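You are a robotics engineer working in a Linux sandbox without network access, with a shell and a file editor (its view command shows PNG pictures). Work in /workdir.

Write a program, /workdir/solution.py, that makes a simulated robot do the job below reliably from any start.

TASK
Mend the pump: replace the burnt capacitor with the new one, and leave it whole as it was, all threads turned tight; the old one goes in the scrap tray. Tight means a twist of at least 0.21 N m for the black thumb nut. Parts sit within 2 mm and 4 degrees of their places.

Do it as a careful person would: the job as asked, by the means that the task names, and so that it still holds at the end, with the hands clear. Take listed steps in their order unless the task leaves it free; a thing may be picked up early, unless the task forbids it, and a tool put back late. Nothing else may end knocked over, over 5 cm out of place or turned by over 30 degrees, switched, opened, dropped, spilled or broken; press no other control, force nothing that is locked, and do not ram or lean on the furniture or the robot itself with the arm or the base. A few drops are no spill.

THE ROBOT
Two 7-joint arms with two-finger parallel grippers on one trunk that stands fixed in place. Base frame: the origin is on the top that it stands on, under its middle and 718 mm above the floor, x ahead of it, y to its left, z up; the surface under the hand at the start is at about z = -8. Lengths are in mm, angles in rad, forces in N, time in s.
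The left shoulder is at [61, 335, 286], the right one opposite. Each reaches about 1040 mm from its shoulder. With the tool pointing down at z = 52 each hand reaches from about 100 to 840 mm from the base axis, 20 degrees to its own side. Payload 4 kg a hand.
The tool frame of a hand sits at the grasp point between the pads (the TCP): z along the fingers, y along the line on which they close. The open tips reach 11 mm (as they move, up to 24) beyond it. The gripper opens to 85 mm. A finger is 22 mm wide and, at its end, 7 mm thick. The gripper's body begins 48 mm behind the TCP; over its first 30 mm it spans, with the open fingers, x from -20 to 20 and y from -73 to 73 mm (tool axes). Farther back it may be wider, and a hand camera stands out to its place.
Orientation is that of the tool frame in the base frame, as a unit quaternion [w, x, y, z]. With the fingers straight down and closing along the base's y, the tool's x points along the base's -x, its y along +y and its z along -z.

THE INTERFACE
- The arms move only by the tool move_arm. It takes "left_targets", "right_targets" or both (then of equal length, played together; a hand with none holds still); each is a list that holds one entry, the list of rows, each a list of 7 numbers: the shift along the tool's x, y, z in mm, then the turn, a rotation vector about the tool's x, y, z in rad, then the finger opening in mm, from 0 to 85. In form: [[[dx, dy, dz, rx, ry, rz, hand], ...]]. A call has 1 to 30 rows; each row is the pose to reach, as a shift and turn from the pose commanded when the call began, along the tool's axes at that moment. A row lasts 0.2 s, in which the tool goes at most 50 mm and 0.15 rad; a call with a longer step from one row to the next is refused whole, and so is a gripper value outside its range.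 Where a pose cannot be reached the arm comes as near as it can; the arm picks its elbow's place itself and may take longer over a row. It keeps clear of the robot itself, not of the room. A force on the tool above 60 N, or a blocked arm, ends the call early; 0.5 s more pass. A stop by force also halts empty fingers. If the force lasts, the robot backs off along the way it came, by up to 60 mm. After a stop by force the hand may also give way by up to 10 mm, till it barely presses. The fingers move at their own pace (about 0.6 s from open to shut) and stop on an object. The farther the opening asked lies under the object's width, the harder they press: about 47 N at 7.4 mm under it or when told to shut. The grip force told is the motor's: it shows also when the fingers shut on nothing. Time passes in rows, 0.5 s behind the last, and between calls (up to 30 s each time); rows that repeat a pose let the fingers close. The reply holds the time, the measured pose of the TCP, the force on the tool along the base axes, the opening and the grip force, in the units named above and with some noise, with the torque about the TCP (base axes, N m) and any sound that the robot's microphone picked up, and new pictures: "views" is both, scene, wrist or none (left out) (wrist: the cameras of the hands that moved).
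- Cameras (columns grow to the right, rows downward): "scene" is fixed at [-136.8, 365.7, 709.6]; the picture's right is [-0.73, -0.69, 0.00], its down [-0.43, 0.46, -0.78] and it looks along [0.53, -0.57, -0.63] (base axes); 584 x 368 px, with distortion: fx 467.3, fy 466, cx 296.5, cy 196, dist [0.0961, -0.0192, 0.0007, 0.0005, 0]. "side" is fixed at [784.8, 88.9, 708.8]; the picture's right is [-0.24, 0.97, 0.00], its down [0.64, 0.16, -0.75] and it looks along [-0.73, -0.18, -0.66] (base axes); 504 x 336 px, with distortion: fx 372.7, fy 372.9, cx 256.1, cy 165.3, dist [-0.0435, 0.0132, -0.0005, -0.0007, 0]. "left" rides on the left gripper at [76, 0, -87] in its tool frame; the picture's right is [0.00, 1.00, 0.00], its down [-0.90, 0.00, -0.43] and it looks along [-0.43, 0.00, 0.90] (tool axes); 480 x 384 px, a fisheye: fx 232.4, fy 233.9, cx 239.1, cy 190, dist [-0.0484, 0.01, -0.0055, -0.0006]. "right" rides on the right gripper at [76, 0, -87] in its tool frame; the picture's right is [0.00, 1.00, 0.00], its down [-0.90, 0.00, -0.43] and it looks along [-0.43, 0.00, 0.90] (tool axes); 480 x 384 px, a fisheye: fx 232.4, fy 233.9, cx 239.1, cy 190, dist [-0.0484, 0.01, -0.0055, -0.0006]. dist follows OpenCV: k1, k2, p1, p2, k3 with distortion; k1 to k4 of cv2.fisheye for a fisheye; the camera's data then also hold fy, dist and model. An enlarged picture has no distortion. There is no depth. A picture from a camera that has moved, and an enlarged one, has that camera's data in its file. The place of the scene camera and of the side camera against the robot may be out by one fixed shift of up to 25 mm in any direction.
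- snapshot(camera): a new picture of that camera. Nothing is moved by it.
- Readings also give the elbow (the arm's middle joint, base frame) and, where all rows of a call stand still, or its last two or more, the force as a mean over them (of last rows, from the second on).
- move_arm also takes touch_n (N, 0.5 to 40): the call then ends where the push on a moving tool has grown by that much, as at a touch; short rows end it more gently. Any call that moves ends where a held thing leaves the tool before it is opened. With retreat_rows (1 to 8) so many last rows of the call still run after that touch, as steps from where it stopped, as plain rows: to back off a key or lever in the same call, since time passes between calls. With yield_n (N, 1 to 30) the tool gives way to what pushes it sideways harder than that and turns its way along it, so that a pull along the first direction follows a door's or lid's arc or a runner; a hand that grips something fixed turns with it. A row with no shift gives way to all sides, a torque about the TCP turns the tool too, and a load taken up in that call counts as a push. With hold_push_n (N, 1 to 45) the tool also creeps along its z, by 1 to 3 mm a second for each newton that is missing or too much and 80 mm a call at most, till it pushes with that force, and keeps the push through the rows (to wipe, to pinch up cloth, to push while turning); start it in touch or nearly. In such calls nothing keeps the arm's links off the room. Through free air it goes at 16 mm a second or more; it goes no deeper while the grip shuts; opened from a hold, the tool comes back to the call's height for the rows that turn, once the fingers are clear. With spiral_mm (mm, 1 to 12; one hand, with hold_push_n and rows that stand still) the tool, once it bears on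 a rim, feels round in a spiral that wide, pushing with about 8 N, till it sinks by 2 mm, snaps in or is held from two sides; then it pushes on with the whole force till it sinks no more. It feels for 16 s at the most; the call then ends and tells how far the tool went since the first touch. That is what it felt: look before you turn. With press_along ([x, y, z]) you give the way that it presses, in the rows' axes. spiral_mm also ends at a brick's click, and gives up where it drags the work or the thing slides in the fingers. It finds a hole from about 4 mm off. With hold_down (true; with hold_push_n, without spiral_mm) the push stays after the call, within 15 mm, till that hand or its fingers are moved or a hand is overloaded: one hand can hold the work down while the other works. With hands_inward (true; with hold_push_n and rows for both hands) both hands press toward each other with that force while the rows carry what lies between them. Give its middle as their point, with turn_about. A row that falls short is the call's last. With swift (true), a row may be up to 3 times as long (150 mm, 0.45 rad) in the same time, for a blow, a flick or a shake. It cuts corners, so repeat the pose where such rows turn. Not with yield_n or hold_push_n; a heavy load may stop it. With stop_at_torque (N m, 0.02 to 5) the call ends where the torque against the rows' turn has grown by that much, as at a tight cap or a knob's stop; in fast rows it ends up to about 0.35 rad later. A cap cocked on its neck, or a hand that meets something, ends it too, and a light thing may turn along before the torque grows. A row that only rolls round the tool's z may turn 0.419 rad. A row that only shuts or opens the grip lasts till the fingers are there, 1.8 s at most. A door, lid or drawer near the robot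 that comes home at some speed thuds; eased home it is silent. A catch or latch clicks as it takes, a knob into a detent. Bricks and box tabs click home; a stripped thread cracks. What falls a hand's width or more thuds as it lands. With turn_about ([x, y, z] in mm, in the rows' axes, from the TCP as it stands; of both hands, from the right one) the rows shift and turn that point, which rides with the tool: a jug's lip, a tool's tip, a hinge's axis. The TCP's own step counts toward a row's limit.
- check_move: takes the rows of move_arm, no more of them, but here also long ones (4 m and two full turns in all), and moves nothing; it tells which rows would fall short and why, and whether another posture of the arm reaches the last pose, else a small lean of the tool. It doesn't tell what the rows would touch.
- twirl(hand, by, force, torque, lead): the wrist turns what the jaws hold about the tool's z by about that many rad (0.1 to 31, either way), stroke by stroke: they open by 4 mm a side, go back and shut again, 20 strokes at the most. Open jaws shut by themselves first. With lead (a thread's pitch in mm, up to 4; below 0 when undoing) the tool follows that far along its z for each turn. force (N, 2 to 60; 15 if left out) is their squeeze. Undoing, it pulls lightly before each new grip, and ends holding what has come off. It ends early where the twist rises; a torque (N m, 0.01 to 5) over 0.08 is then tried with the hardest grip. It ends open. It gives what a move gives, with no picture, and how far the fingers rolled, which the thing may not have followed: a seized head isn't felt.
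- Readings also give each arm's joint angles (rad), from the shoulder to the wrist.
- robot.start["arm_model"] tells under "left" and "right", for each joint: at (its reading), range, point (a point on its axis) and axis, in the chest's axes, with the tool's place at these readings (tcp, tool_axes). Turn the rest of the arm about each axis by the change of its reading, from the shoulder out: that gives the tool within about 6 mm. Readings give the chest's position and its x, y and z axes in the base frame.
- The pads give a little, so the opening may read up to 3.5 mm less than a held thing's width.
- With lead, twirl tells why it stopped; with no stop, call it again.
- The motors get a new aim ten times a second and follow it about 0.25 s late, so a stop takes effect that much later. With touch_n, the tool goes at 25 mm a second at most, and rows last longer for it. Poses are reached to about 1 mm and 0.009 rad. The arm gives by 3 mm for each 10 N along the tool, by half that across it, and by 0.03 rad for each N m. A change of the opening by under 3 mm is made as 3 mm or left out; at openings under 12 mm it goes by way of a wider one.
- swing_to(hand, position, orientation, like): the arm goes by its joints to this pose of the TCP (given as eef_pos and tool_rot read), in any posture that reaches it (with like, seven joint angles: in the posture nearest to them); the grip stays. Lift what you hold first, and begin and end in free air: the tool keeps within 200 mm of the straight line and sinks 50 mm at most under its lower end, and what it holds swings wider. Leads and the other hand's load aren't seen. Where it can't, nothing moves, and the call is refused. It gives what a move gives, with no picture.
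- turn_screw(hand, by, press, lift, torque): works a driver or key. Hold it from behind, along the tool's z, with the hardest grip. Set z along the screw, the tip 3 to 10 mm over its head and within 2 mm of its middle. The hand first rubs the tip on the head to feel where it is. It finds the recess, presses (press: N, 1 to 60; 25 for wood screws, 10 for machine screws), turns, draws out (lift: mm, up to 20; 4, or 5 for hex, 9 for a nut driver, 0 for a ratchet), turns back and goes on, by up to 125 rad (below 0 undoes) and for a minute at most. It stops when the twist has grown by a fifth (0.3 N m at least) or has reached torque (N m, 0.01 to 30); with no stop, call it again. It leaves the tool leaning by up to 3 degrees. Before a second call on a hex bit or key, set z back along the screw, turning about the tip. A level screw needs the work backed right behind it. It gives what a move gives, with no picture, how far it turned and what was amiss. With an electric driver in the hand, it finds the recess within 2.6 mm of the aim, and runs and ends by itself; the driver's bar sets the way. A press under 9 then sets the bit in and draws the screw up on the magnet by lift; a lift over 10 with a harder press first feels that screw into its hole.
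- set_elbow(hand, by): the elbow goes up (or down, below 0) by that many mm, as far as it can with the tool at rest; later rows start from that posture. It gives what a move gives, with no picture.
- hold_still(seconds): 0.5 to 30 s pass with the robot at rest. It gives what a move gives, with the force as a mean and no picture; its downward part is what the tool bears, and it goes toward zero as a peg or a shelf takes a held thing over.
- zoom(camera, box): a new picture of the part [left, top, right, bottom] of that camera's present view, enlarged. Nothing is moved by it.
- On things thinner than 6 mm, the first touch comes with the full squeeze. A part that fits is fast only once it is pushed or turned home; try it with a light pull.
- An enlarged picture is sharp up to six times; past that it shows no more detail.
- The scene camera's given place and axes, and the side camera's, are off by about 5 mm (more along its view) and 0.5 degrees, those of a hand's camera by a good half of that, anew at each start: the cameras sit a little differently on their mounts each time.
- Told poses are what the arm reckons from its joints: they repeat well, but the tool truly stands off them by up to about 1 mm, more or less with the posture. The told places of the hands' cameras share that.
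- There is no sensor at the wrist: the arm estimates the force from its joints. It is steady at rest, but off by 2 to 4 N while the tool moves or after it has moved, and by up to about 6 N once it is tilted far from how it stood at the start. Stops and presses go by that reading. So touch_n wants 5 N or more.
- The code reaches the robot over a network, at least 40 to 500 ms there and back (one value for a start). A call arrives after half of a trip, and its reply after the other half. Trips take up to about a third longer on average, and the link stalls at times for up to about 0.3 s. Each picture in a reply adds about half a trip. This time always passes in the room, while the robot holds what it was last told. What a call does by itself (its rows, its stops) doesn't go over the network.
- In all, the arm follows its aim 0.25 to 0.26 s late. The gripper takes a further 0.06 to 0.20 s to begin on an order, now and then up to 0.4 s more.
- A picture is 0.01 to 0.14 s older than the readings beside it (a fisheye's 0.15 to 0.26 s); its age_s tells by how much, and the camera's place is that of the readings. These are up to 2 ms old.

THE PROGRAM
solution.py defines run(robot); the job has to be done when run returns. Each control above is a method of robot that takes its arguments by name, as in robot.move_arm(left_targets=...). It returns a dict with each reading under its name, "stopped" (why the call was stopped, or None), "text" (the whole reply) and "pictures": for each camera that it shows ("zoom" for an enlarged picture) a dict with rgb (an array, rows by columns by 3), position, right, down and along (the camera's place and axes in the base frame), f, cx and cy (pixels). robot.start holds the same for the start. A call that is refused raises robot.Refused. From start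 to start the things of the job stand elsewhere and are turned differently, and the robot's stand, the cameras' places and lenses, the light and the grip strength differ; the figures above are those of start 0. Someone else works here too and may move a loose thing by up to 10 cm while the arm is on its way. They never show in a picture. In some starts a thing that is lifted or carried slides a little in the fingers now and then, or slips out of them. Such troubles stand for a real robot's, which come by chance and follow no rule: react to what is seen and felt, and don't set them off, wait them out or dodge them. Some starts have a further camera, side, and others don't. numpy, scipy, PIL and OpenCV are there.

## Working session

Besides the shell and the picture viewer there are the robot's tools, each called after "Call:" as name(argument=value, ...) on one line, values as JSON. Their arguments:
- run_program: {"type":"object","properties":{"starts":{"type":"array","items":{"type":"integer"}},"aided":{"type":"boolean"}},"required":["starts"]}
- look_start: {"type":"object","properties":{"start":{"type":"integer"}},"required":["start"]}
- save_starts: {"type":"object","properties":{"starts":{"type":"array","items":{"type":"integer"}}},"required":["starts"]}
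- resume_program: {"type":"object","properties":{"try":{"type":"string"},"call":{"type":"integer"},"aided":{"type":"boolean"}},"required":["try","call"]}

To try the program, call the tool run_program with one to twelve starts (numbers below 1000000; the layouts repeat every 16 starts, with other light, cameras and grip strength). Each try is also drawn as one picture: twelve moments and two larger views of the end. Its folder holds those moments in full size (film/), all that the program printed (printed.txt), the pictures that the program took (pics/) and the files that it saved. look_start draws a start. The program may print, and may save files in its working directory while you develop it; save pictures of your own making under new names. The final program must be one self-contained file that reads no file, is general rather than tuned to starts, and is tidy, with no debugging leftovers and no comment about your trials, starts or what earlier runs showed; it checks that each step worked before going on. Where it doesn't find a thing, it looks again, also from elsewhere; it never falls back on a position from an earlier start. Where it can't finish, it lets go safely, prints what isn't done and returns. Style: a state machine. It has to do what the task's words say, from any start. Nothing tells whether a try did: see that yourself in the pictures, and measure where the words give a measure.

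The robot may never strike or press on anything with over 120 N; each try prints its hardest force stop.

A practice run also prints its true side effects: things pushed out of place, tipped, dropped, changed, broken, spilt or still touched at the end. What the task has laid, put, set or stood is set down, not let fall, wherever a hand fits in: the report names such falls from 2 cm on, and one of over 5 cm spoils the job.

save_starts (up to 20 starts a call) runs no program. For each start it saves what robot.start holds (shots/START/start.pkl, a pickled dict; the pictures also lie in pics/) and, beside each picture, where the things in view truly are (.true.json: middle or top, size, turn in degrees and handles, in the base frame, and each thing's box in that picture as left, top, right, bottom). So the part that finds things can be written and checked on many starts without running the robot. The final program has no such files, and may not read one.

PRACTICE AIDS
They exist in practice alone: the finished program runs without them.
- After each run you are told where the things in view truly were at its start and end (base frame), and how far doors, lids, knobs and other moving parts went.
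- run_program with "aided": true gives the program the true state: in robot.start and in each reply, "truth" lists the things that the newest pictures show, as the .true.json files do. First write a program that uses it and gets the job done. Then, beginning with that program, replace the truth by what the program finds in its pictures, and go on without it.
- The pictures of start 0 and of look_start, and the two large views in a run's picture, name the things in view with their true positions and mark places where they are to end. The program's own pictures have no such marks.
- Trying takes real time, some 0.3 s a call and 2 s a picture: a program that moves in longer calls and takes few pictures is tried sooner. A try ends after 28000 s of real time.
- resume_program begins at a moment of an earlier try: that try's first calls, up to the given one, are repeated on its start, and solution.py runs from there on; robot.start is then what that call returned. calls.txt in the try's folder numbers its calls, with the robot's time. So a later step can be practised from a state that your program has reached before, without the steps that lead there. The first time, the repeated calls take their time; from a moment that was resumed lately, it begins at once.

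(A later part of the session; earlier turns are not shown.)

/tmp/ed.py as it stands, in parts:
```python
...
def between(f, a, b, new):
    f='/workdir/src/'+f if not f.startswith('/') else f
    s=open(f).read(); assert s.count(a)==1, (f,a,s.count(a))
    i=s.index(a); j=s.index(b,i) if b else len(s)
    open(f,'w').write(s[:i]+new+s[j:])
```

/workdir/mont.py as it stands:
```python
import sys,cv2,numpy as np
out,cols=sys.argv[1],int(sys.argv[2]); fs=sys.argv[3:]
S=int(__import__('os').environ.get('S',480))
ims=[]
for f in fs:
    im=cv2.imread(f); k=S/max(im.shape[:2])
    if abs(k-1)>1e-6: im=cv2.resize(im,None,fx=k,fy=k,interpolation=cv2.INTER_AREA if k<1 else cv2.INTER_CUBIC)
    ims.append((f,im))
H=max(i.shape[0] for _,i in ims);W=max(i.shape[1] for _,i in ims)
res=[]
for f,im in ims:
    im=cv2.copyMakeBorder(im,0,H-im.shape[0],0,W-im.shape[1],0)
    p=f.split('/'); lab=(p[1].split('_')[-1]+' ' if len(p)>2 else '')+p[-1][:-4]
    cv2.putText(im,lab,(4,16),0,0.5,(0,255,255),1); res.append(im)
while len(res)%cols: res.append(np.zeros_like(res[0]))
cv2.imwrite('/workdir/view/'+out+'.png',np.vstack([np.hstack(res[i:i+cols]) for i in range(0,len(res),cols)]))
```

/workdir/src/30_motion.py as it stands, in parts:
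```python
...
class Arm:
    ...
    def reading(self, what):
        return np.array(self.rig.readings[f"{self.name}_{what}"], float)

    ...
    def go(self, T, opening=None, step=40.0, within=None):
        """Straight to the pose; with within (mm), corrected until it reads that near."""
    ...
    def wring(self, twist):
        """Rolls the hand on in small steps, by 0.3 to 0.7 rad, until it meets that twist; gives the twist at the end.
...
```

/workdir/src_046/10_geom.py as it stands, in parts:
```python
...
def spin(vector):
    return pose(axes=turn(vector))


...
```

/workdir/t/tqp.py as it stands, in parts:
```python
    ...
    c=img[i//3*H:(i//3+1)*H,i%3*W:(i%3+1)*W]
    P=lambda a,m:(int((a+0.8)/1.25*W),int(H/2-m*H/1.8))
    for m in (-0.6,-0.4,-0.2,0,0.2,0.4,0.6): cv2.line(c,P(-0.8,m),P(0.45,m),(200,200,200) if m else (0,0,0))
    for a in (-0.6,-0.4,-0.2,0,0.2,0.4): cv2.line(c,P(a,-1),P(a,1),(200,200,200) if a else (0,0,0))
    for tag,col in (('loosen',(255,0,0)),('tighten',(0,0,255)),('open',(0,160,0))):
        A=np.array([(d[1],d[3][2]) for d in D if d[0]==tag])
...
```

Call:
run_program(starts=[184,153,154,155,156,157,158,159,180,167,166,160], aided=true)

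```text
start 184: the program ran to its end; ended at 1115 s after 503 calls; force stops 0; side effects: none; picture: runs/047_start184/film.png
truly, at the start (base frame, mm): blue water pump middle [131.0, 16.0, 97.0], turned 87.0 degrees; grey terminal cover middle [130.0, 3.0, 155.0], turned 87.0 degrees; new capacitor middle [-9.0, -88.0, 14.0], turned -93.0 degrees; black thumb nut middle [132.0, 28.0, 196.0], turned -95.0 degrees; scrap tray top [15.0, 203.0, 2.0], turned 90.0 degrees
truly, at the end (base frame, mm): blue water pump middle [131.0, 18.0, 97.0], turned 86.0 degrees; grey terminal cover middle [130.0, 5.0, 154.0], turned 86.0 degrees; new capacitor middle [129.0, -14.0, 147.0], turned -94.0 degrees; black thumb nut middle [132.0, 29.0, 195.0], turned 135.0 degrees; burnt capacitor middle [21.0, 193.0, 18.0], turned -117.0 degrees; scrap tray top [16.0, 203.0, 2.0], turned 90.0 degrees
truly, parts that move: red side cutters handle turns from 0 (shut) to 38 (open) degrees: -0 at the start, -0 to -0 on the way, -0 at the end
wring -0.11 n=15
wring 0.47 n=15
['heard: snap']
END finish 1114.9 right

start 153: the program ran to its end; ended at 1148 s after 514 calls; force stops 0; side effects: none; picture: runs/047_start153/film.png
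truly, at the start (base frame, mm): blue water pump middle [192.0, -43.0, 88.0], turned -98.0 degrees; grey terminal cover middle [194.0, -31.0, 142.0], turned -98.0 degrees; new capacitor middle [289.0, 163.0, 12.0], turned 76.0 degrees; black thumb nut middle [191.0, -54.0, 180.0], turned -98.0 degrees; scrap tray top [254.0, -263.0, -1.0], turned -104.0 degrees; water pump leaflet middle [461.0, 10.0, 120.0], turned -77.0 degrees; work cloth middle [564.0, 258.0, -4.0], its own corners [[202.0, 583.0, -3.0], [431.0, -200.0, -4.0], [883.0, -33.0, -5.0], [711.0, 682.0, -4.0]], 100% lying open; red side cutters middle [657.0, 88.0, 4.0], turned 58.0 degrees; spares block middle [229.0, 174.0, 5.0], turned -91.0 degrees; red side cutters handle middle [670.0, 65.0, 4.0], turned to 0.0 degrees (shut 0.0, open 38.0); ball bearing middle [667.0, 358.0, 62.0], turned -77.0 degrees; scrap tray middle [254.0, -263.0, 9.0], turned -104.0 degrees; part wound stator middle [667.0, 356.0, 56.0], turned -77.0 degrees
truly, at the end (base frame, mm): blue water pump middle [192.0, -44.0, 88.0], turned -97.0 degrees; grey terminal cover middle [193.0, -32.0, 142.0], turned -97.0 degrees; new capacitor middle [196.0, -14.0, 135.0], turned -97.0 degrees; black thumb nut middle [190.0, -54.0, 180.0], turned 140.0 degrees; burnt capacitor middle [254.0, -268.0, 14.0], turned -14.0 degrees; scrap tray top [254.0, -263.0, -1.0], turned -104.0 degrees
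truly, parts that move: red side cutters handle turns from 0 (shut) to 38 (open) degrees: 0 at the start, 0 to 0 on the way, 0 at the end; orange side cutters handle turns from 0 (shut) to 38 (open) degrees: -0 at the start, -0 to -0 on the way, -0 at the end
wring 0.00 n=15
wring 0.53 n=15
['heard: snap']
END finish 1148.1 left

start 154: the program ran to its end; ended at 1179 s after 551 calls; force stops 0; side effects: none; picture: runs/047_start154/film.png
truly, at the start (base frame, mm): blue water pump middle [259.0, 14.0, 91.0], turned -108.0 degrees; grey terminal cover middle [263.0, 26.0, 145.0], turned -108.0 degrees; new capacitor middle [290.0, 211.0, 13.0], turned -10.0 degrees; black thumb nut middle [256.0, 4.0, 184.0], turned -108.0 degrees; scrap tray top [260.0, -241.0, 3.0], turned -85.0 degrees; water pump leaflet middle [471.0, -9.0, 126.0], turned -91.0 degrees; spares block middle [239.0, 208.0, 9.0], turned -98.0 degrees; scrap tray middle [260.0, -241.0, 12.0], turned -85.0 degrees
truly, at the end (base frame, mm): blue water pump middle [259.0, 14.0, 91.0], turned -108.0 degrees; grey terminal cover middle [263.0, 25.0, 145.0], turned -108.0 degrees; new capacitor middle [268.0, 42.0, 139.0], turned 72.0 degrees; black thumb nut middle [256.0, 4.0, 184.0], turned -17.0 degrees; burnt capacitor middle [260.0, -249.0, 17.0], turned -25.0 degrees; scrap tray top [260.0, -241.0, 3.0], turned -85.0 degrees
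truly, parts that move: red side cutters handle turns from 0 (shut) to 38 (open) degrees: -0 at the start, -0 to -0 on the way, -0 at the end
wring -0.03 n=15
wring 0.32 n=26
['heard: snap']
END finish 1179.3 left

start 155: the program ran to its end; ended at 1239 s after 553 calls; force stops 1, the hardest at 60 N; side effects: none; picture: runs/047_start155/film.png
truly, at the start (base frame, mm): blue water pump middle [194.0, -153.0, 94.0], turned -13.0 degrees; grey terminal cover middle [181.0, -150.0, 149.0], turned -13.0 degrees; new capacitor middle [303.0, 78.0, 13.0], turned -19.0 degrees; black thumb nut middle [204.0, -156.0, 188.0], turned -13.0 degrees; scrap tray top [314.0, -347.0, 2.0], turned -62.0 degrees; water pump leaflet middle [483.0, -113.0, 126.0], turned -77.0 degrees; red side cutters middle [693.0, -3.0, 7.0], turned 57.0 degrees; red side cutters handle middle [705.0, -26.0, 7.0], turned to -0.0 degrees (shut 0.0, open 38.0); work cloth middle [601.0, 168.0, -1.0], its own corners [[241.0, 496.0, 0.0], [464.0, -289.0, -1.0], [918.0, -126.0, -1.0], [750.0, 591.0, 0.0]], 100% lying open
truly, at the end (base frame, mm): blue water pump middle [194.0, -153.0, 94.0], turned -13.0 degrees; grey terminal cover middle [182.0, -150.0, 149.0], turned -13.0 degrees; new capacitor middle [165.0, -146.0, 142.0], turned -11.0 degrees; black thumb nut middle [205.0, -155.0, 188.0], turned 172.0 degrees; burnt capacitor middle [315.0, -346.0, 17.0], turned -123.0 degrees; scrap tray top [314.0, -347.0, 2.0], turned -62.0 degrees
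truly, parts that move: red side cutters handle turns from 0 (shut) to 38 (open) degrees: -0 at the start, -0 to -0 on the way, -0 at the end; orange side cutters handle turns from 0 (shut) to 38 (open) degrees: 0 at the start, 0 to 0 on the way, 0 at the end
wring 0.10 n=15
wring 0.55 n=15
['heard: snap']
END finish 1239.1 left

start 156: the program ran to its end; ended at 1056 s after 500 calls; force stops 0; side effects: none; picture: runs/047_start156/film.png
truly, at the start (base frame, mm): blue water pump middle [205.0, -75.0, 94.0], turned -90.0 degrees; grey terminal cover middle [205.0, -63.0, 149.0], turned -90.0 degrees; new capacitor middle [155.0, 151.0, 17.0], turned 155.0 degrees; black thumb nut middle [205.0, -86.0, 190.0], turned 106.0 degrees; scrap tray top [298.0, -288.0, 3.0], turned -52.0 degrees; water pump leaflet middle [469.0, -48.0, 131.0], turned -77.0 degrees; spares block middle [202.0, 101.0, 10.0], turned -79.0 degrees; scrap tray middle [298.0, -288.0, 12.0], turned -52.0 degrees; work cloth middle [568.0, 200.0, 0.0], its own corners [[202.0, 521.0, 1.0], [439.0, -259.0, 0.0], [890.0, -88.0, 0.0], [709.0, 626.0, 1.0]], 100% lying open
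truly, at the end (base frame, mm): blue water pump middle [205.0, -75.0, 94.0], turned -90.0 degrees; grey terminal cover middle [205.0, -63.0, 149.0], turned -90.0 degrees; new capacitor middle [206.0, -45.0, 142.0], turned -90.0 degrees; black thumb nut middle [205.0, -86.0, 188.0], turned 99.0 degrees; burnt capacitor middle [300.0, -288.0, 18.0], turned 68.0 degrees; scrap tray top [298.0, -288.0, 3.0], turned -52.0 degrees
truly, parts that move: red side cutters handle turns from 0 (shut) to 38 (open) degrees: -0 at the start, -0 to -0 on the way, -0 at the end; orange side cutters handle turns from 0 (shut) to 38 (open) degrees: -0 at the start, -0 to -0 on the way, -0 at the end
wring -0.01 n=15
wring 0.53 n=15
['heard: snap']
END finish 1056.2 left

start 157: the program ran to its end; ended at 1275 s after 551 calls; force stops 0; side effects: none; picture: runs/047_start157/film.png
truly, at the start (base frame, mm): blue water pump middle [234.0, 30.0, 95.0], turned -110.0 degrees; grey terminal cover middle [239.0, 42.0, 150.0], turned -110.0 degrees; new capacitor middle [207.0, 297.0, 13.0], turned 86.0 degrees; black thumb nut middle [231.0, 20.0, 190.0], turned -110.0 degrees; scrap tray top [288.0, -216.0, 3.0], turned -97.0 degrees; water pump leaflet middle [476.0, 34.0, 125.0], turned -84.0 degrees; scrap tray middle [288.0, -216.0, 12.0], turned -97.0 degrees; spares block middle [202.0, 224.0, 9.0], turned -97.0 degrees
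truly, at the end (base frame, mm): blue water pump middle [234.0, 30.0, 95.0], turned -111.0 degrees; grey terminal cover middle [239.0, 42.0, 150.0], turned -111.0 degrees; new capacitor middle [245.0, 59.0, 144.0], turned 69.0 degrees; black thumb nut middle [230.0, 20.0, 190.0], turned -81.0 degrees; burnt capacitor middle [307.0, -220.0, 18.0], turned 159.0 degrees; scrap tray top [289.0, -215.0, 3.0], turned -97.0 degrees
truly, parts that move: red side cutters handle turns from 0 (shut) to 38 (open) degrees: -0 at the start, -0 to -0 on the way, -0 at the end; orange side cutters handle turns from 0 (shut) to 38 (open) degrees: 0 at the start, 0 to 0 on the way, 0 at the end
plug_in#221: the new capacitor has rolled in the fingers
wring 0.00 n=15
wring 0.36 n=19
['heard: snap']
END finish 1274.8 left

start 158: the program ran to its end; ended at 1216 s after 552 calls; force stops 0; side effects: none; picture: runs/047_start158/film.png
truly, at the start (base frame, mm): blue water pump middle [225.0, -174.0, 94.0], turned -74.0 degrees; grey terminal cover middle [221.0, -161.0, 150.0], turned -74.0 degrees; new capacitor middle [340.0, 173.0, 12.0], turned 49.0 degrees; black thumb nut middle [228.0, -184.0, 190.0], turned -74.0 degrees; scrap tray top [226.0, -419.0, 1.0], turned -73.0 degrees; water pump leaflet middle [456.0, -208.0, 130.0], turned -95.0 degrees; scrap tray middle [226.0, -419.0, 11.0], turned -73.0 degrees
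truly, at the end (base frame, mm): blue water pump middle [225.0, -174.0, 94.0], turned -74.0 degrees; grey terminal cover middle [221.0, -161.0, 150.0], turned -74.0 degrees; new capacitor middle [217.0, -144.0, 144.0], turned -75.0 degrees; black thumb nut middle [228.0, -184.0, 190.0], turned 39.0 degrees; burnt capacitor middle [221.0, -423.0, 16.0], turned 136.0 degrees; scrap tray top [226.0, -419.0, 1.0], turned -73.0 degrees
truly, parts that move: red side cutters handle turns from 0 (shut) to 38 (open) degrees: -0 at the start, -0 to -0 on the way, -0 at the end; orange side cutters handle turns from 0 (shut) to 38 (open) degrees: 0 at the start, 0 to 0 on the way, 0 at the end
wring -0.12 n=15
wring 0.36 n=15
['heard: snap']
END finish 1215.3 left

start 159: the program ran to its end; ended at 1132 s after 492 calls; force stops 0; side effects: none; picture: runs/047_start159/film.png
truly, at the start (base frame, mm): blue water pump middle [264.0, -66.0, 90.0], turned -79.0 degrees; grey terminal cover middle [261.0, -54.0, 143.0], turned -79.0 degrees; new capacitor middle [244.0, 141.0, 13.0], turned -99.0 degrees; black thumb nut middle [266.0, -76.0, 182.0], turned 168.0 degrees; scrap tray top [283.0, -257.0, 3.0], turned -73.0 degrees; scrap tray middle [283.0, -257.0, 12.0], turned -73.0 degrees; water pump leaflet middle [462.0, -7.0, 123.0], turned -78.0 degrees
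truly, at the end (base frame, mm): blue water pump middle [264.0, -66.0, 90.0], turned -79.0 degrees; grey terminal cover middle [262.0, -54.0, 143.0], turned -79.0 degrees; new capacitor middle [259.0, -38.0, 137.0], turned -79.0 degrees; black thumb nut middle [266.0, -76.0, 181.0], turned 77.0 degrees; burnt capacitor middle [282.0, -256.0, 17.0], turned -164.0 degrees; scrap tray top [283.0, -257.0, 3.0], turned -73.0 degrees
truly, parts that move: red side cutters handle turns from 0 (shut) to 38 (open) degrees: -0 at the start, -0 to -0 on the way, -0 at the end; orange side cutters handle turns from 0 (shut) to 38 (open) degrees: -0 at the start, -0 to -0 on the way, -0 at the end
wring -0.07 n=15
wring 0.63 n=15
['heard: snap']
END finish 1131.7 right

start 180: the program ran to its end; ended at 1534 s after 738 calls; force stops 0; side effects: none; picture: runs/047_start180/film.png
truly, at the start (base frame, mm): blue water pump middle [204.0, 372.0, 95.0], turned 72.0 degrees; grey terminal cover middle [199.0, 359.0, 156.0], turned 72.0 degrees; new capacitor middle [16.0, 66.0, 6.0], turned 69.0 degrees; black thumb nut middle [207.0, 384.0, 200.0], turned 72.0 degrees; scrap tray top [118.0, 634.0, -6.0], turned 63.0 degrees
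truly, at the end (base frame, mm): blue water pump middle [204.0, 373.0, 95.0], turned 72.0 degrees; grey terminal cover middle [200.0, 360.0, 156.0], turned 72.0 degrees; new capacitor middle [194.0, 341.0, 149.0], turned -109.0 degrees; black thumb nut middle [207.0, 384.0, 200.0], turned -105.0 degrees; burnt capacitor middle [120.0, 636.0, 10.0], turned -26.0 degrees; scrap tray top [118.0, 634.0, -6.0], turned 63.0 degrees
truly, parts that move: red side cutters handle turns from 0 (shut) to 38 (open) degrees: -0 at the start, -0 to -0 on the way, -0 at the end
check_blades#221: the new slipped out of the left hand
take_cover#307: the left hand met something on its way in
fit_cover#376: the cover does not go in
fit_cover#437: the cover does not go in
fit_cover#458: the cover does not sit on the pump
wring 0.10 n=15
wring 0.57 n=15
['heard: snap']
END finish 1534.2 left

start 167: the program ran to its end; ended at 2354 s after 912 calls; force stops 0; side effects: none; picture: runs/047_start167/film.png
truly, at the start (base frame, mm): blue water pump middle [267.0, -32.0, 90.0], turned -98.0 degrees; grey terminal cover middle [269.0, -19.0, 145.0], turned -98.0 degrees; new capacitor middle [245.0, 219.0, 11.0], turned 132.0 degrees; black thumb nut middle [266.0, -42.0, 185.0], turned -98.0 degrees; scrap tray top [286.0, -289.0, -2.0], turned -58.0 degrees; water pump leaflet middle [477.0, -10.0, 118.0], turned -80.0 degrees; work cloth middle [592.0, 232.0, -6.0], its own corners [[247.0, 576.0, -5.0], [435.0, -218.0, -6.0], [895.0, -75.0, -6.0], [760.0, 648.0, -5.0]], 100% lying open; scrap tray middle [286.0, -289.0, 7.0], turned -58.0 degrees; spares block middle [210.0, 161.0, 4.0], turned -99.0 degrees; ball bearing middle [700.0, 326.0, 60.0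], turned -80.0 degrees; red side cutters middle [676.0, 57.0, 2.0], turned 55.0 degrees
truly, at the end (base frame, mm): blue water pump middle [267.0, -32.0, 90.0], turned -98.0 degrees; grey terminal cover middle [155.0, -67.0, 25.0], turned -174.0 degrees; new capacitor middle [271.0, -1.0, 139.0], turned 83.0 degrees; black thumb nut middle [175.0, -193.0, 2.0], turned 90.0 degrees; burnt capacitor middle [289.0, -293.0, 13.0], turned -148.0 degrees; scrap tray top [286.0, -289.0, -2.0], turned -58.0 degrees
truly, parts that move: red side cutters handle turns from 0 (shut) to 38 (open) degrees: 0 at the start, 0 to 0 on the way, 0 at the end; orange side cutters handle turns from 0 (shut) to 38 (open) degrees: 0 at the start, 0 to 0 on the way, 0 at the end
scrap_old#175: the old slipped out of the left hand
fit_cover#275: the cover slipped out of the left hand
recover#340: the cover is not where it was
take_cover#373: the left hand finds no room there
take_cover#380: the cover is not where it was
recover#441: the cover is not where it was
recover#521: the cover is not where it was
recover#593: the cover is not where it was
recover#677: the cover is not where it was
recover#753: the cover is not where it was
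recover#837: the cover is not where it was
recover#909: the cover is not where it was
END give_up 2353.7 right

start 166: the program ran to its end; ended at 1349 s after 595 calls; force stops 0; side effects: none; picture: runs/047_start166/film.png
truly, at the start (base frame, mm): blue water pump middle [149.0, 31.0, 91.0], turned -105.0 degrees; grey terminal cover middle [152.0, 43.0, 149.0], turned -105.0 degrees; new capacitor middle [373.0, 149.0, 8.0], turned 145.0 degrees; black thumb nut middle [146.0, 20.0, 190.0], turned -10.0 degrees; scrap tray top [243.0, -222.0, -4.0], turned -73.0 degrees; water pump leaflet middle [453.0, -42.0, 122.0], turned -100.0 degrees; scrap tray middle [243.0, -222.0, 5.0], turned -73.0 degrees; spares block middle [277.0, 188.0, 3.0], turned -112.0 degrees; red side cutters middle [662.0, -47.0, 2.0], turned 35.0 degrees; red side cutters handle middle [665.0, -73.0, 2.0], turned to -0.0 degrees (shut 0.0, open 38.0); work cloth middle [643.0, 146.0, -7.0], its own corners [[436.0, 586.0, -6.0], [342.0, -224.0, -7.0], [823.0, -247.0, -7.0], [943.0, 480.0, -6.0]], 100% lying open; emery paper middle [687.0, -120.0, -6.0], its own corners [[723.0, -78.0, -6.0], [634.0, -134.0, -4.0], [651.0, -161.0, -3.0], [740.0, -105.0, -7.0]], 100% lying open
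truly, at the end (base frame, mm): blue water pump middle [148.0, 30.0, 91.0], turned -105.0 degrees; grey terminal cover middle [151.0, 43.0, 148.0], turned -105.0 degrees; new capacitor middle [156.0, 61.0, 141.0], turned -106.0 degrees; black thumb nut middle [145.0, 19.0, 189.0], turned 37.0 degrees; burnt capacitor middle [247.0, -226.0, 12.0], turned -133.0 degrees; scrap tray top [243.0, -222.0, -4.0], turned -73.0 degrees
truly, parts that move: red side cutters handle turns from 0 (shut) to 38 (open) degrees: -0 at the start, -0 to -0 on the way, -0 at the end; orange side cutters handle turns from 0 (shut) to 38 (open) degrees: 0 at the start, 0 to 0 on the way, 0 at the end
fit_cover#312: the cover does not go in
take_nut#339: the right hand has no proper hold of the nut
take_nut#343: the nut is not where it was
wring -0.01 n=15
wring 0.62 n=15
['heard: snap']
END finish 1348.8 right

start 160: the program ran to its end; ended at 1260 s after 603 calls; force stops 0; side effects: none; picture: runs/047_start160/film.png
truly, at the start (base frame, mm): blue water pump middle [286.0, -41.0, 83.0], turned -76.0 degrees; grey terminal cover middle [283.0, -29.0, 136.0], turned -76.0 degrees; new capacitor middle [275.0, 95.0, 6.0], turned -91.0 degrees; black thumb nut middle [288.0, -51.0, 176.0], turned -62.0 degrees; scrap tray top [355.0, -207.0, -4.0], turned -81.0 degrees; water pump leaflet middle [505.0, -13.0, 118.0], turned -79.0 degrees; spares block middle [243.0, 149.0, 2.0], turned -90.0 degrees; scrap tray middle [355.0, -207.0, 5.0], turned -81.0 degrees
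truly, at the end (base frame, mm): blue water pump middle [286.0, -40.0, 83.0], turned -81.0 degrees; grey terminal cover middle [284.0, -28.0, 136.0], turned -81.0 degrees; new capacitor middle [281.0, -11.0, 130.0], turned 99.0 degrees; black thumb nut middle [287.0, -50.0, 174.0], turned -12.0 degrees; burnt capacitor middle [355.0, -203.0, 10.0], turned 10.0 degrees; scrap tray top [355.0, -207.0, -4.0], turned -81.0 degrees
truly, parts that move: red side cutters handle turns from 0 (shut) to 38 (open) degrees: -0 at the start, -0 to -0 on the way, -0 at the end; orange side cutters handle turns from 0 (shut) to 38 (open) degrees: 0 at the start, 0 to 0 on the way, 0 at the end
park_nut#99: the nut slipped out of the right hand
hand_over#201: the new slipped out of the left hand
wring -0.05 n=15
wring 0.53 n=15
['heard: snap']
END finish 1259.5 right
```

```bash
cd /workdir; sed -e "s/(a+0.8)\/1.25/(a+1.2)\/1.25/; s/P(-0.8,m),P(0.45,m)/P(-1.2,m),P(0.05,m)/; s/for a in (-0.6,-0.4,-0.2,0,0.2,0.4)/for a in (-1,-0.8,-0.6,-0.4,-0.2,0)/; s/,('open',(0,160,0)))/)/" t/tqp.py > t/tqq.py; python3 t/tqq.py '047_*'
```

```text
047_start153 [0, 64, 5] [0, 0, 0] [] grip 42.6
047_start154 [0, 66, 10] [0, 0, 0] [] grip 39.5
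047_start155 [0, 64, 10] [0, 0, 0] [] grip 51.6
047_start156 [0, 59, 26] [0, 2, 0] [] grip 44.6
047_start157 [0, 60, 11] [0, 0, -1] [] grip 45.8
047_start158 [0, 52, -6] [0, 0, 0] [] grip 46.2
047_start159 [0, 67, 8] [0, 0, 0] [] grip 52.7
047_start160 [0, 32, -8] [0, 1, -5] [] grip 37.5
047_start166 [0, 58, -1] [0, 0, 0] [] grip 47.5
047_start180 [0, 70, 9] [0, 0, 0] [] grip 44.6
047_start184 [0, 62, 5] [0, 0, 0] [] grip 43.4
```

View /workdir/view/tq.png

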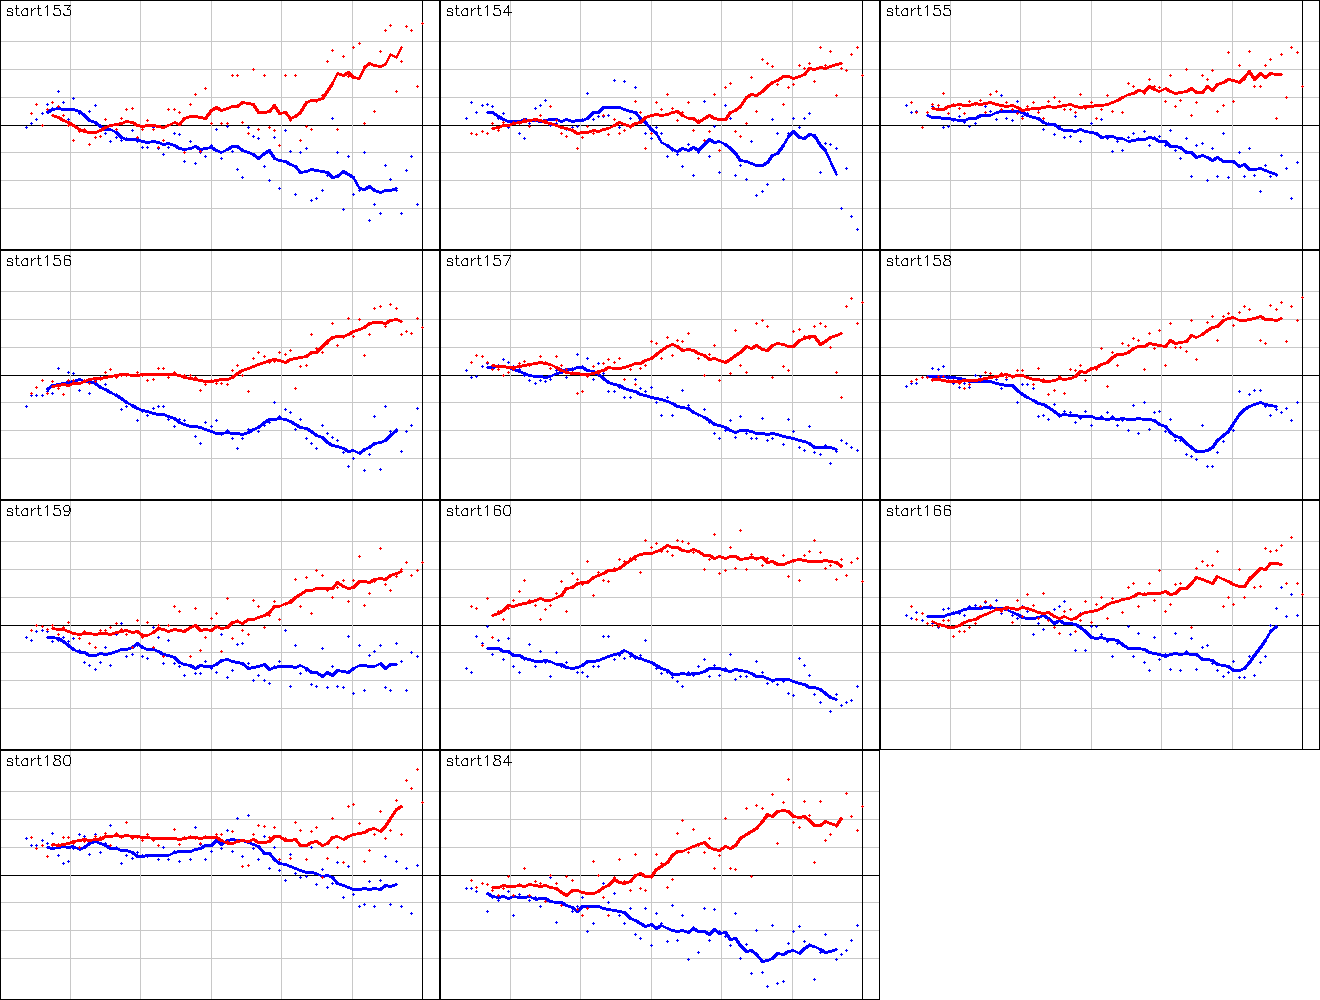

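View /workdir/runs/047_start167/film.png

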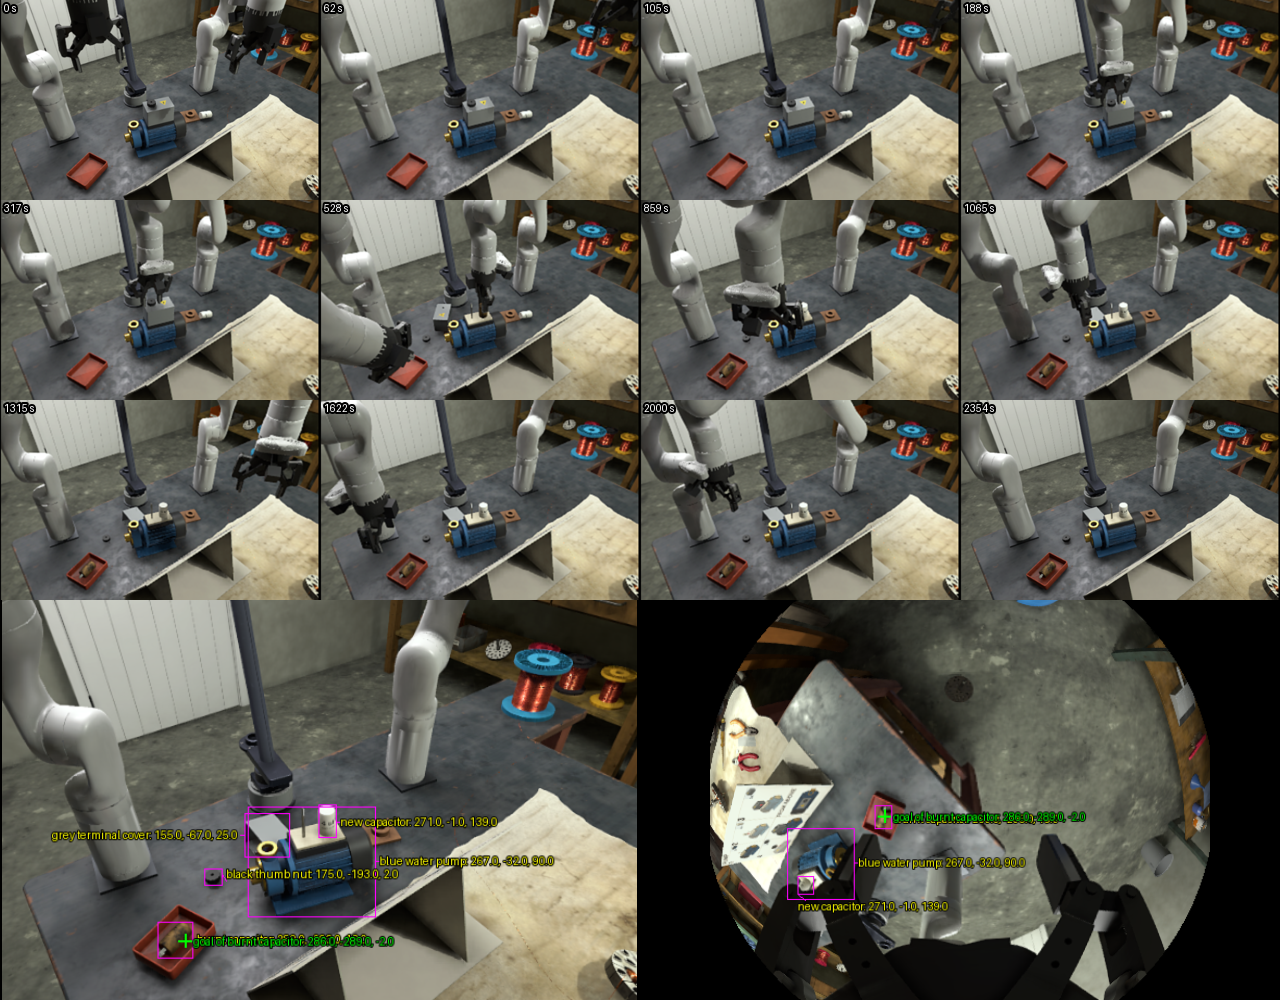

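```bash
cd /workdir; cat > /tmp/e.py <<'E'
from ed import *
between('30_motion.py','    def wring(self','    def lift_elbow','''    def wring(self, twist):
        """Rolls the hand on in small steps, by 0.5 to 0.9 rad, until it meets that twist; gives the twist at the end.

        Single readings are far off, so what counts is their mean over the last 0.5 rad."""
        twists = []
        while len(twists) < 25 or (len(twists) < 45 and np.mean(twists[-25:]) < twist):
            self.go(self.aim @ spin(0.02 * Z))
            twists.append(-self.reading("moment") @ self.aim[:3, 2])
        return np.mean(twists[-25:])

''')
E
PYTHONPATH=. python3 /tmp/e.py; n=0; for r in runs/0[2-4]*; do if [ -f $r/job000_survey.pk ]; then n=$((n+1)); fi; done; echo full runs $n; for r in runs/0[2-4]*; do if [ -f $r/job000_survey.pk ]; then grep -h "slipped" $r/printed.txt | sed 's/#[0-9]*//; s/ out of.*//'; fi; done | sort | uniq -c | sort -rn; grep -H "cover slipped" runs/0[1-4]*/printed.txt; echo; grep -H "END give_up" runs/0[2-4]*/printed.txt; grep -H "cover does not\|cover meets" runs/0[34]*/printed.txt
```

```text
full runs 132
      7 take_cover: the cover slipped
      7 park_nut: the nut slipped
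      6 start_nut: the nut slipped
      4 hand_over: the new slipped
      3 pick_new: the new slipped
      2 relay_new: the new slipped
      1 scrap_old: the old slipped
      1 fit_cover: the cover slipped
      1 check_blades: the new slipped
runs/025_start75/printed.txt:take_cover#251: the cover slipped out of the left hand
runs/037_start95/printed.txt:take_cover#116: the cover slipped out of the right hand
runs/038_start110/printed.txt:take_cover#149: the cover slipped out of the left hand
runs/038_start113/printed.txt:take_cover#113: the cover slipped out of the right hand
runs/038_start95/printed.txt:take_cover#268: the cover slipped out of the right hand
runs/042_start135/printed.txt:take_cover#259: the cover slipped out of the left hand
runs/046_start143/printed.txt:take_cover#112: the cover slipped out of the right hand
runs/047_start167/printed.txt:fit_cover#275: the cover slipped out of the left hand

runs/023_start68/printed.txt:END give_up 628.3 right
runs/023_start71/printed.txt:END give_up 1400.1 right
runs/023_start72/printed.txt:END give_up 978.9 left
runs/025_start80/printed.txt:END give_up 724.0 left
runs/025_start88/printed.txt:END give_up 1818.2 right
runs/027_start73/printed.txt:END give_up
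runs/029_start73/printed.txt:END give_up 748.2 left
runs/031_start116/printed.txt:END give_up 832.1 right
runs/031_start90/printed.txt:END give_up 850.5 left
runs/032_start90/printed.txt:END give_up 1011.5 right
runs/033_start90/printed.txt:END give_up 1134.0 right
runs/034_start116/printed.txt:END give_up 706.0 right
runs/035_start90/printed.txt:END give_up 875.9 right
runs/036_start116/printed.txt:END give_up 690.9 right
runs/037_start95/printed.txt:END give_up 402.3 left
runs/040_start132/printed.txt:END give_up 2926.9 left
runs/047_start167/printed.txt:END give_up 2353.7 right
runs/031_start91/printed.txt:fit_cover#321: the cover does not go in
runs/039_start125/printed.txt:fit_cover#319: the cover does not go in
runs/039_start132/printed.txt:fit_cover#340: the cover does not go in
runs/040_start132/printed.txt:fit_cover#68: the cover does not go in
runs/041_start125/printed.txt:fit_cover#66: the cover does not go in
runs/042_start148/printed.txt:fit_cover#320: the cover does not go in
runs/047_start166/printed.txt:fit_cover#312: the cover does not go in
runs/047_start180/printed.txt:fit_cover#376: the cover does not go in
runs/047_start180/printed.txt:fit_cover#437: the cover does not go in
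runs/047_start180/printed.txt:fit_cover#458: the cover does not sit on the pump
```

```bash
cd /workdir; grep -n "^==\|^!!" runs/047_start167/log.txt | sed -n 18,34p | cut -c1-150; awk '/== fit_cover/{f=1} f{print; n++} n>14{exit}' runs/047_start167/log.txt | sed 's/q=\[[^]]*\]//; s/M=\[[^]]*\]//' | cut -c1-200; ls runs/047_start167/v2[7-9]*.png runs/047_start167/v3[0-8]*.png | wc -l; S=215 python3 mont.py a 6 $(ls runs/047_start167/v2[7-9]*.png runs/047_start167/v3[0-8]*.png | head -36)
```

```text
397:== press_home #263 t=748.8 main=left size=0.999 table=-4.6 cpu=86
398:== take_cover #263 t=748.8 main=left size=0.999 table=-4.6 cpu=86
418:== fit_cover #274 t=765.8 main=left size=0.999 table=-4.6 cpu=90
420:!! TROUBLE fit_cover the cover slipped out of the left hand ['fit_cover', 'peer', 'travel', 'play']
422:== recover #275 t=772.0 main=left size=0.999 table=-4.6 cpu=90
493:!! TROUBLE recover the cover is not where it was ['recover', 'search']
496:== recover #340 t=919.4 main=left size=0.999 table=-4.6 cpu=107
534:== take_cover #373 t=999.8 main=left size=0.999 table=-4.6 cpu=112
535:!! TROUBLE take_cover the left hand finds no room there ['take_cover', 'grasps', 'ranked']
537:== recover #373 t=999.8 main=left size=0.999 table=-4.6 cpu=112
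538:== take_cover #373 t=999.8 main=right size=0.999 table=-4.6 cpu=112
547:!! TROUBLE take_cover the cover is not where it was ['take_cover', 'see_cover', 'see']
549:== recover #380 t=1019.8 main=right size=0.999 table=-4.6 cpu=113
616:!! TROUBLE recover the cover is not where it was ['recover', 'search']
618:== recover #441 t=1157.9 main=right size=0.999 table=-4.6 cpu=129
704:!! TROUBLE recover the cover is not where it was ['recover', 'search']
706:== recover #521 t=1362.5 main=right size=0.999 table=-4.6 cpu=146
== fit_cover #274 t=765.8 main=left size=0.999 table=-4.6 cpu=90
  #275 move_arm left n=9  t=772.0 p=[190.0, -113.7, 205.3]  F=[-2.0, -2.0, -2.5]  w=51.2/0.1 stopped in row 9 (left hand): the held thing left the tool; the commanded pose is now the measured one
!! TROUBLE fit_cover the cover slipped out of the left hand ['fit_cover', 'peer', 'travel', 'play']
fit_cover: the cover slipped out of the left hand
== recover #275 t=772.0 main=left size=0.999 table=-4.6 cpu=90
  #276 move_arm left n=1  t=773.7 p=[170.7, -120.5, 218.3]  F=[-0.7, -0.3, -2.1]  w=85.2/0.0 
  picture v277_recover_zl
  #278 move_arm left n=12  t=777.4 p=[471.6, 169.8, 317.8]  F=[-0.6, -0.9, -1.4]  w=85.2/0.0 
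  #279 move_arm left n=11  t=781.0 p=[379.8, 559.9, 419.1]  F=[-0.6, -1.6, 0.1]  w=85.2/0.0 
  #280 swing_to left n=0  t=784.2 p=[379.5, 560.0, 419.4]  F=[-1.0, 0.3, -0.8]  w=85.2/0.0 
  #281 move_arm right n=8  t=787.3 p=[414.6, -267.9, 310.1]  F=[-1.2, -1.8, -0.3]  w=85.2/0.1 
  #282 move_arm right n=7  t=789.4 p=[244.5, -100.8, 218.8]  F=[-1.9, -0.9, -1.0]  w=85.2/0.0 
  picture v283_recover_zr
  #284 move_arm right n=8  t=793.1 p=[428.4, -316.2, 329.8]  F=[-1.7, -0.3, -0.2]  w=85.2/0.0 
  #285 move_arm right n=7  t=795.9 p=[380.5, -559.3, 420.6]  F=[0.1, -1.4, -0.3]  w=85.2/0.1 
30
```

View /workdir/view/a.png

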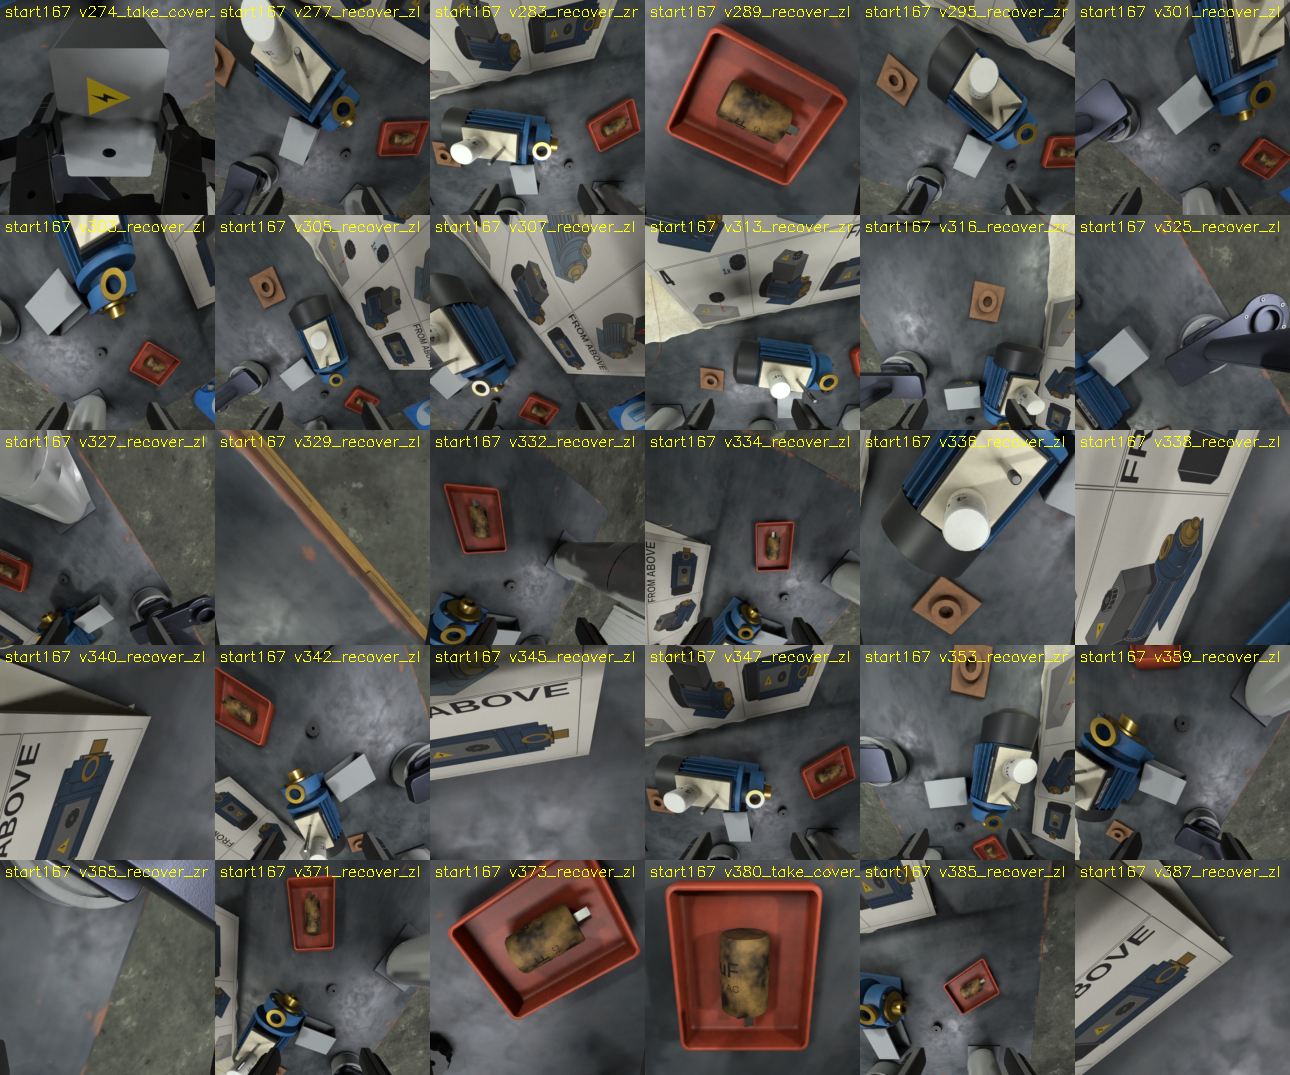

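```bash
cd /workdir; cat t/cp.py | head -40; awk '/== take_cover #2[89]|== take_cover #30/{f=1} f{print} /== take_nut/{if(f) exit}' runs/047_start180/log.txt | grep -v "^    fit\|picture\|place \(stud\|new\|nut\|pump\)" | sed 's/q=\[[^]]*\]//; s/M=\[[^]]*\]//; s/move_arm //; s/stopped in row [0-9]* (left hand): //; s/; the commanded.*//' | grep "touch\|^==\|^!!\|place" | cut -c1-130
```

```text
import sys,re,numpy as np,glob,pickle
np.set_printoptions(precision=1,suppress=True,linewidth=200)
for d in sys.argv[1:]:
    log=open(f'runs/{d}/log.txt').read()
    P=pickle.load(open(sorted(glob.glob(f'runs/{d}/job*take_nut.pk'))[-1],'rb'))['places']['pump'][:3,:3]
    parts=[s.split('\n== ')[0] for s in log.split('== fit_cover')[1:]]
    for s in parts:
        rows=[l for l in s.split('\n') if "'touch_n': 12}" in l]
        p=np.array([eval(re.search(r' p=(\[.*?\])',l)[1]) for l in rows]); F=np.array([eval(re.search(r' F=(\[.*?\])',l)[1]) for l in rows])
        if s is parts[0]: p0=p[0]
        print(d,' '.join(f'({a[0]:.1f},{a[1]:.1f}|{a[2]:.1f}|F{f[0]:.0f},{f[1]:.0f})' for a,f in zip((p-p0)@P,F@P)))
== take_cover #297 t=812.0 main=left size=1.076 table=-7.3 cpu=93
  #306 left n=10 {'touch_n': 10.0} t=827.8 p=[59.4, 518.2, 72.8]  F=[0.7, 1.6, 2.9]  w=74.5/0.9 the force on the tool changed by a
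  #307 left n=6 {'touch_n': 10.0} t=829.1 p=[59.4, 517.7, 72.5]  F=[0.4, 1.1, 4.4]  w=74.5/1.0 the force on the tool changed by as
!! TROUBLE take_cover the left hand met something on its way in ['take_cover', 'reach']
   place cover [ 58.84 527.88  57.76] x [-0.  1.  0.] z [-0. -0.  1.]
== recover #307 t=829.1 main=left size=1.076 table=-7.3 cpu=93
== take_cover #308 t=830.8 main=left size=1.076 table=-7.3 cpu=93
  #315 left n=10 {'touch_n': 10.0} t=839.8 p=[102.5, 472.6, 43.0]  F=[1.3, 0.7, 2.1]  w=74.5/0.0 
   place cover [103.04 486.12  57.94] x [-0.03  1.    0.  ] z [-0. -0.  1.]
== fit_cover #319 t=845.3 main=left size=1.076 table=-7.3 cpu=96
  #326 left n=13 {'touch_n': 9} t=862.9 p=[203.7, 371.6, 197.3]  F=[1.7, 1.4, 0.9]  w=61.2/41.4 
  #330 left n=24 {'touch_n': 12} t=869.1 p=[203.3, 371.6, 188.5]  F=[-0.9, -0.2, 1.9]  w=61.2/40.9 the force on the tool changed b
  #335 left n=20 {'touch_n': 12} t=875.5 p=[203.4, 372.0, 189.1]  F=[0.7, -0.7, 2.4]  w=61.2/40.7 the force on the tool changed by
  #340 left n=22 {'touch_n': 12} t=882.0 p=[203.4, 371.9, 188.5]  F=[0.6, -1.1, 1.2]  w=61.2/41.2 the force on the tool changed by
  #345 left n=21 {'touch_n': 12} t=888.4 p=[203.3, 372.1, 188.4]  F=[0.6, -0.2, 0.9]  w=61.2/41.0 the force on the tool changed by
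  #350 left n=21 {'touch_n': 12} t=894.8 p=[203.8, 371.9, 188.8]  F=[0.6, 0.2, 1.1]  w=61.2/41.2 the force on the tool changed by 
  #355 left n=21 {'touch_n': 12} t=901.2 p=[203.7, 371.9, 188.7]  F=[0.6, 0.2, 0.8]  w=61.2/41.4 the force on the tool changed by 
  #360 left n=21 {'touch_n': 12} t=908.8 p=[203.7, 371.5, 183.3]  F=[0.9, 0.1, 2.6]  w=61.2/41.6 the force on the tool changed by 
  #365 left n=16 {'touch_n': 12} t=915.2 p=[203.3, 370.5, 182.6]  F=[-1.1, -1.5, 2.1]  w=61.2/41.2 the force on the tool changed b
  #370 left n=15 {'touch_n': 12} t=921.4 p=[203.6, 371.5, 183.7]  F=[0.1, -1.1, 2.7]  w=61.2/41.7 the force on the tool changed by
  #375 left n=16 {'touch_n': 12} t=927.9 p=[203.9, 371.5, 183.6]  F=[-1.1, -2.1, 3.0]  w=61.2/41.7 the force on the tool changed b
!! TROUBLE fit_cover the cover does not go in ['fit_cover', 'seat']
== recover #376 t=928.8 main=left size=1.076 table=-7.3 cpu=100
== fit_cover #381 t=936.6 main=left size=1.076 table=-7.3 cpu=104
  #389 left n=13 {'touch_n': 9} t=953.0 p=[205.3, 377.2, 202.9]  F=[1.2, 0.5, 0.6]  w=61.2/41.1 
  #393 left n=25 {'touch_n': 12} t=959.0 p=[205.1, 377.9, 195.8]  F=[1.4, 1.1, 1.7]  w=61.2/41.2 the force on the tool changed by 
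  #398 left n=23 {'touch_n': 12} t=965.6 p=[205.8, 378.0, 195.7]  F=[-0.1, -0.4, 2.0]  w=61.2/41.3 the force on the tool changed b
  #401 left n=22 {'touch_n': 12} t=969.8 p=[205.8, 377.2, 195.6]  F=[-0.3, 0.8, 1.7]  w=61.2/41.3 the force on the tool changed by
  #406 left n=22 {'touch_n': 12} t=976.2 p=[205.6, 379.3, 195.7]  F=[0.0, 0.2, 2.0]  w=61.2/41.1 the force on the tool changed by 
  #411 left n=23 {'touch_n': 12} t=982.8 p=[204.8, 378.2, 195.7]  F=[0.1, 0.4, 2.2]  w=61.2/41.2 the force on the tool changed by 
  #416 left n=22 {'touch_n': 12} t=989.3 p=[206.6, 378.8, 195.6]  F=[1.0, 0.4, 3.1]  w=61.2/40.9 the force on the tool changed by 
  #421 left n=22 {'touch_n': 12} t=995.8 p=[205.1, 377.5, 195.7]  F=[0.8, -0.1, 1.8]  w=61.2/40.8 the force on the tool changed by
  #426 left n=23 {'touch_n': 12} t=1002.4 p=[207.1, 377.0, 195.8]  F=[1.7, 0.4, 1.6]  w=61.2/41.2 the force on the tool changed by
  #431 left n=23 {'touch_n': 12} t=1009.0 p=[205.0, 376.9, 195.9]  F=[1.2, 0.3, 1.4]  w=61.2/41.5 the force on the tool changed by
  #436 left n=22 {'touch_n': 12} t=1015.4 p=[206.9, 377.4, 195.7]  F=[0.6, 0.0, 2.1]  w=61.2/41.4 the force on the tool changed by
!! TROUBLE fit_cover the cover does not go in ['fit_cover', 'seat']
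== recover #437 t=1016.3 main=left size=1.076 table=-7.3 cpu=108
== fit_cover #442 t=1023.7 main=left size=1.076 table=-7.3 cpu=111
  #450 left n=13 {'touch_n': 9} t=1040.0 p=[203.2, 371.0, 203.1]  F=[0.8, 0.3, 0.9]  w=61.2/41.3 
  #454 left n=24 {'touch_n': 12} t=1048.5 p=[203.4, 370.7, 182.7]  F=[-0.8, -2.0, 3.1]  w=61.2/41.2 the force on the tool changed 
!! TROUBLE fit_cover the cover does not sit on the pump ['fit_cover']
   place cover [207.48 383.14 189.19] x [ 0.31  0.95 -0.  ] z [ 0. -0.  1.]
== recover #458 t=1051.9 main=left size=1.076 table=-7.3 cpu=115
== take_cover #458 t=1051.9 main=left size=1.076 table=-7.3 cpu=115
  #465 left n=10 {'touch_n': 10.0} t=1061.4 p=[203.2, 366.0, 178.6]  F=[1.2, 0.3, 0.7]  w=73.5/0.1 
   place cover [208.21 384.34 190.79] x [ 0.31  0.95 -0.  ] z [0. 0. 1.]
== fit_cover #469 t=1066.8 main=left size=1.076 table=-7.3 cpu=119
  #476 left n=13 {'touch_n': 9} t=1083.3 p=[203.0, 367.4, 197.0]  F=[1.0, 0.8, -0.3]  w=61.2/42.9 
  #480 left n=24 {'touch_n': 12} t=1091.5 p=[202.5, 366.5, 178.9]  F=[0.1, -1.5, 1.9]  w=61.2/42.8 the force on the tool changed b
   place cover [208.19 384.28 190.43] x [0.3  0.95 0.  ] z [ 0. -0.  1.]
== take_nut #484 t=1095.0 main=left size=1.076 table=-7.3 cpu=123
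```

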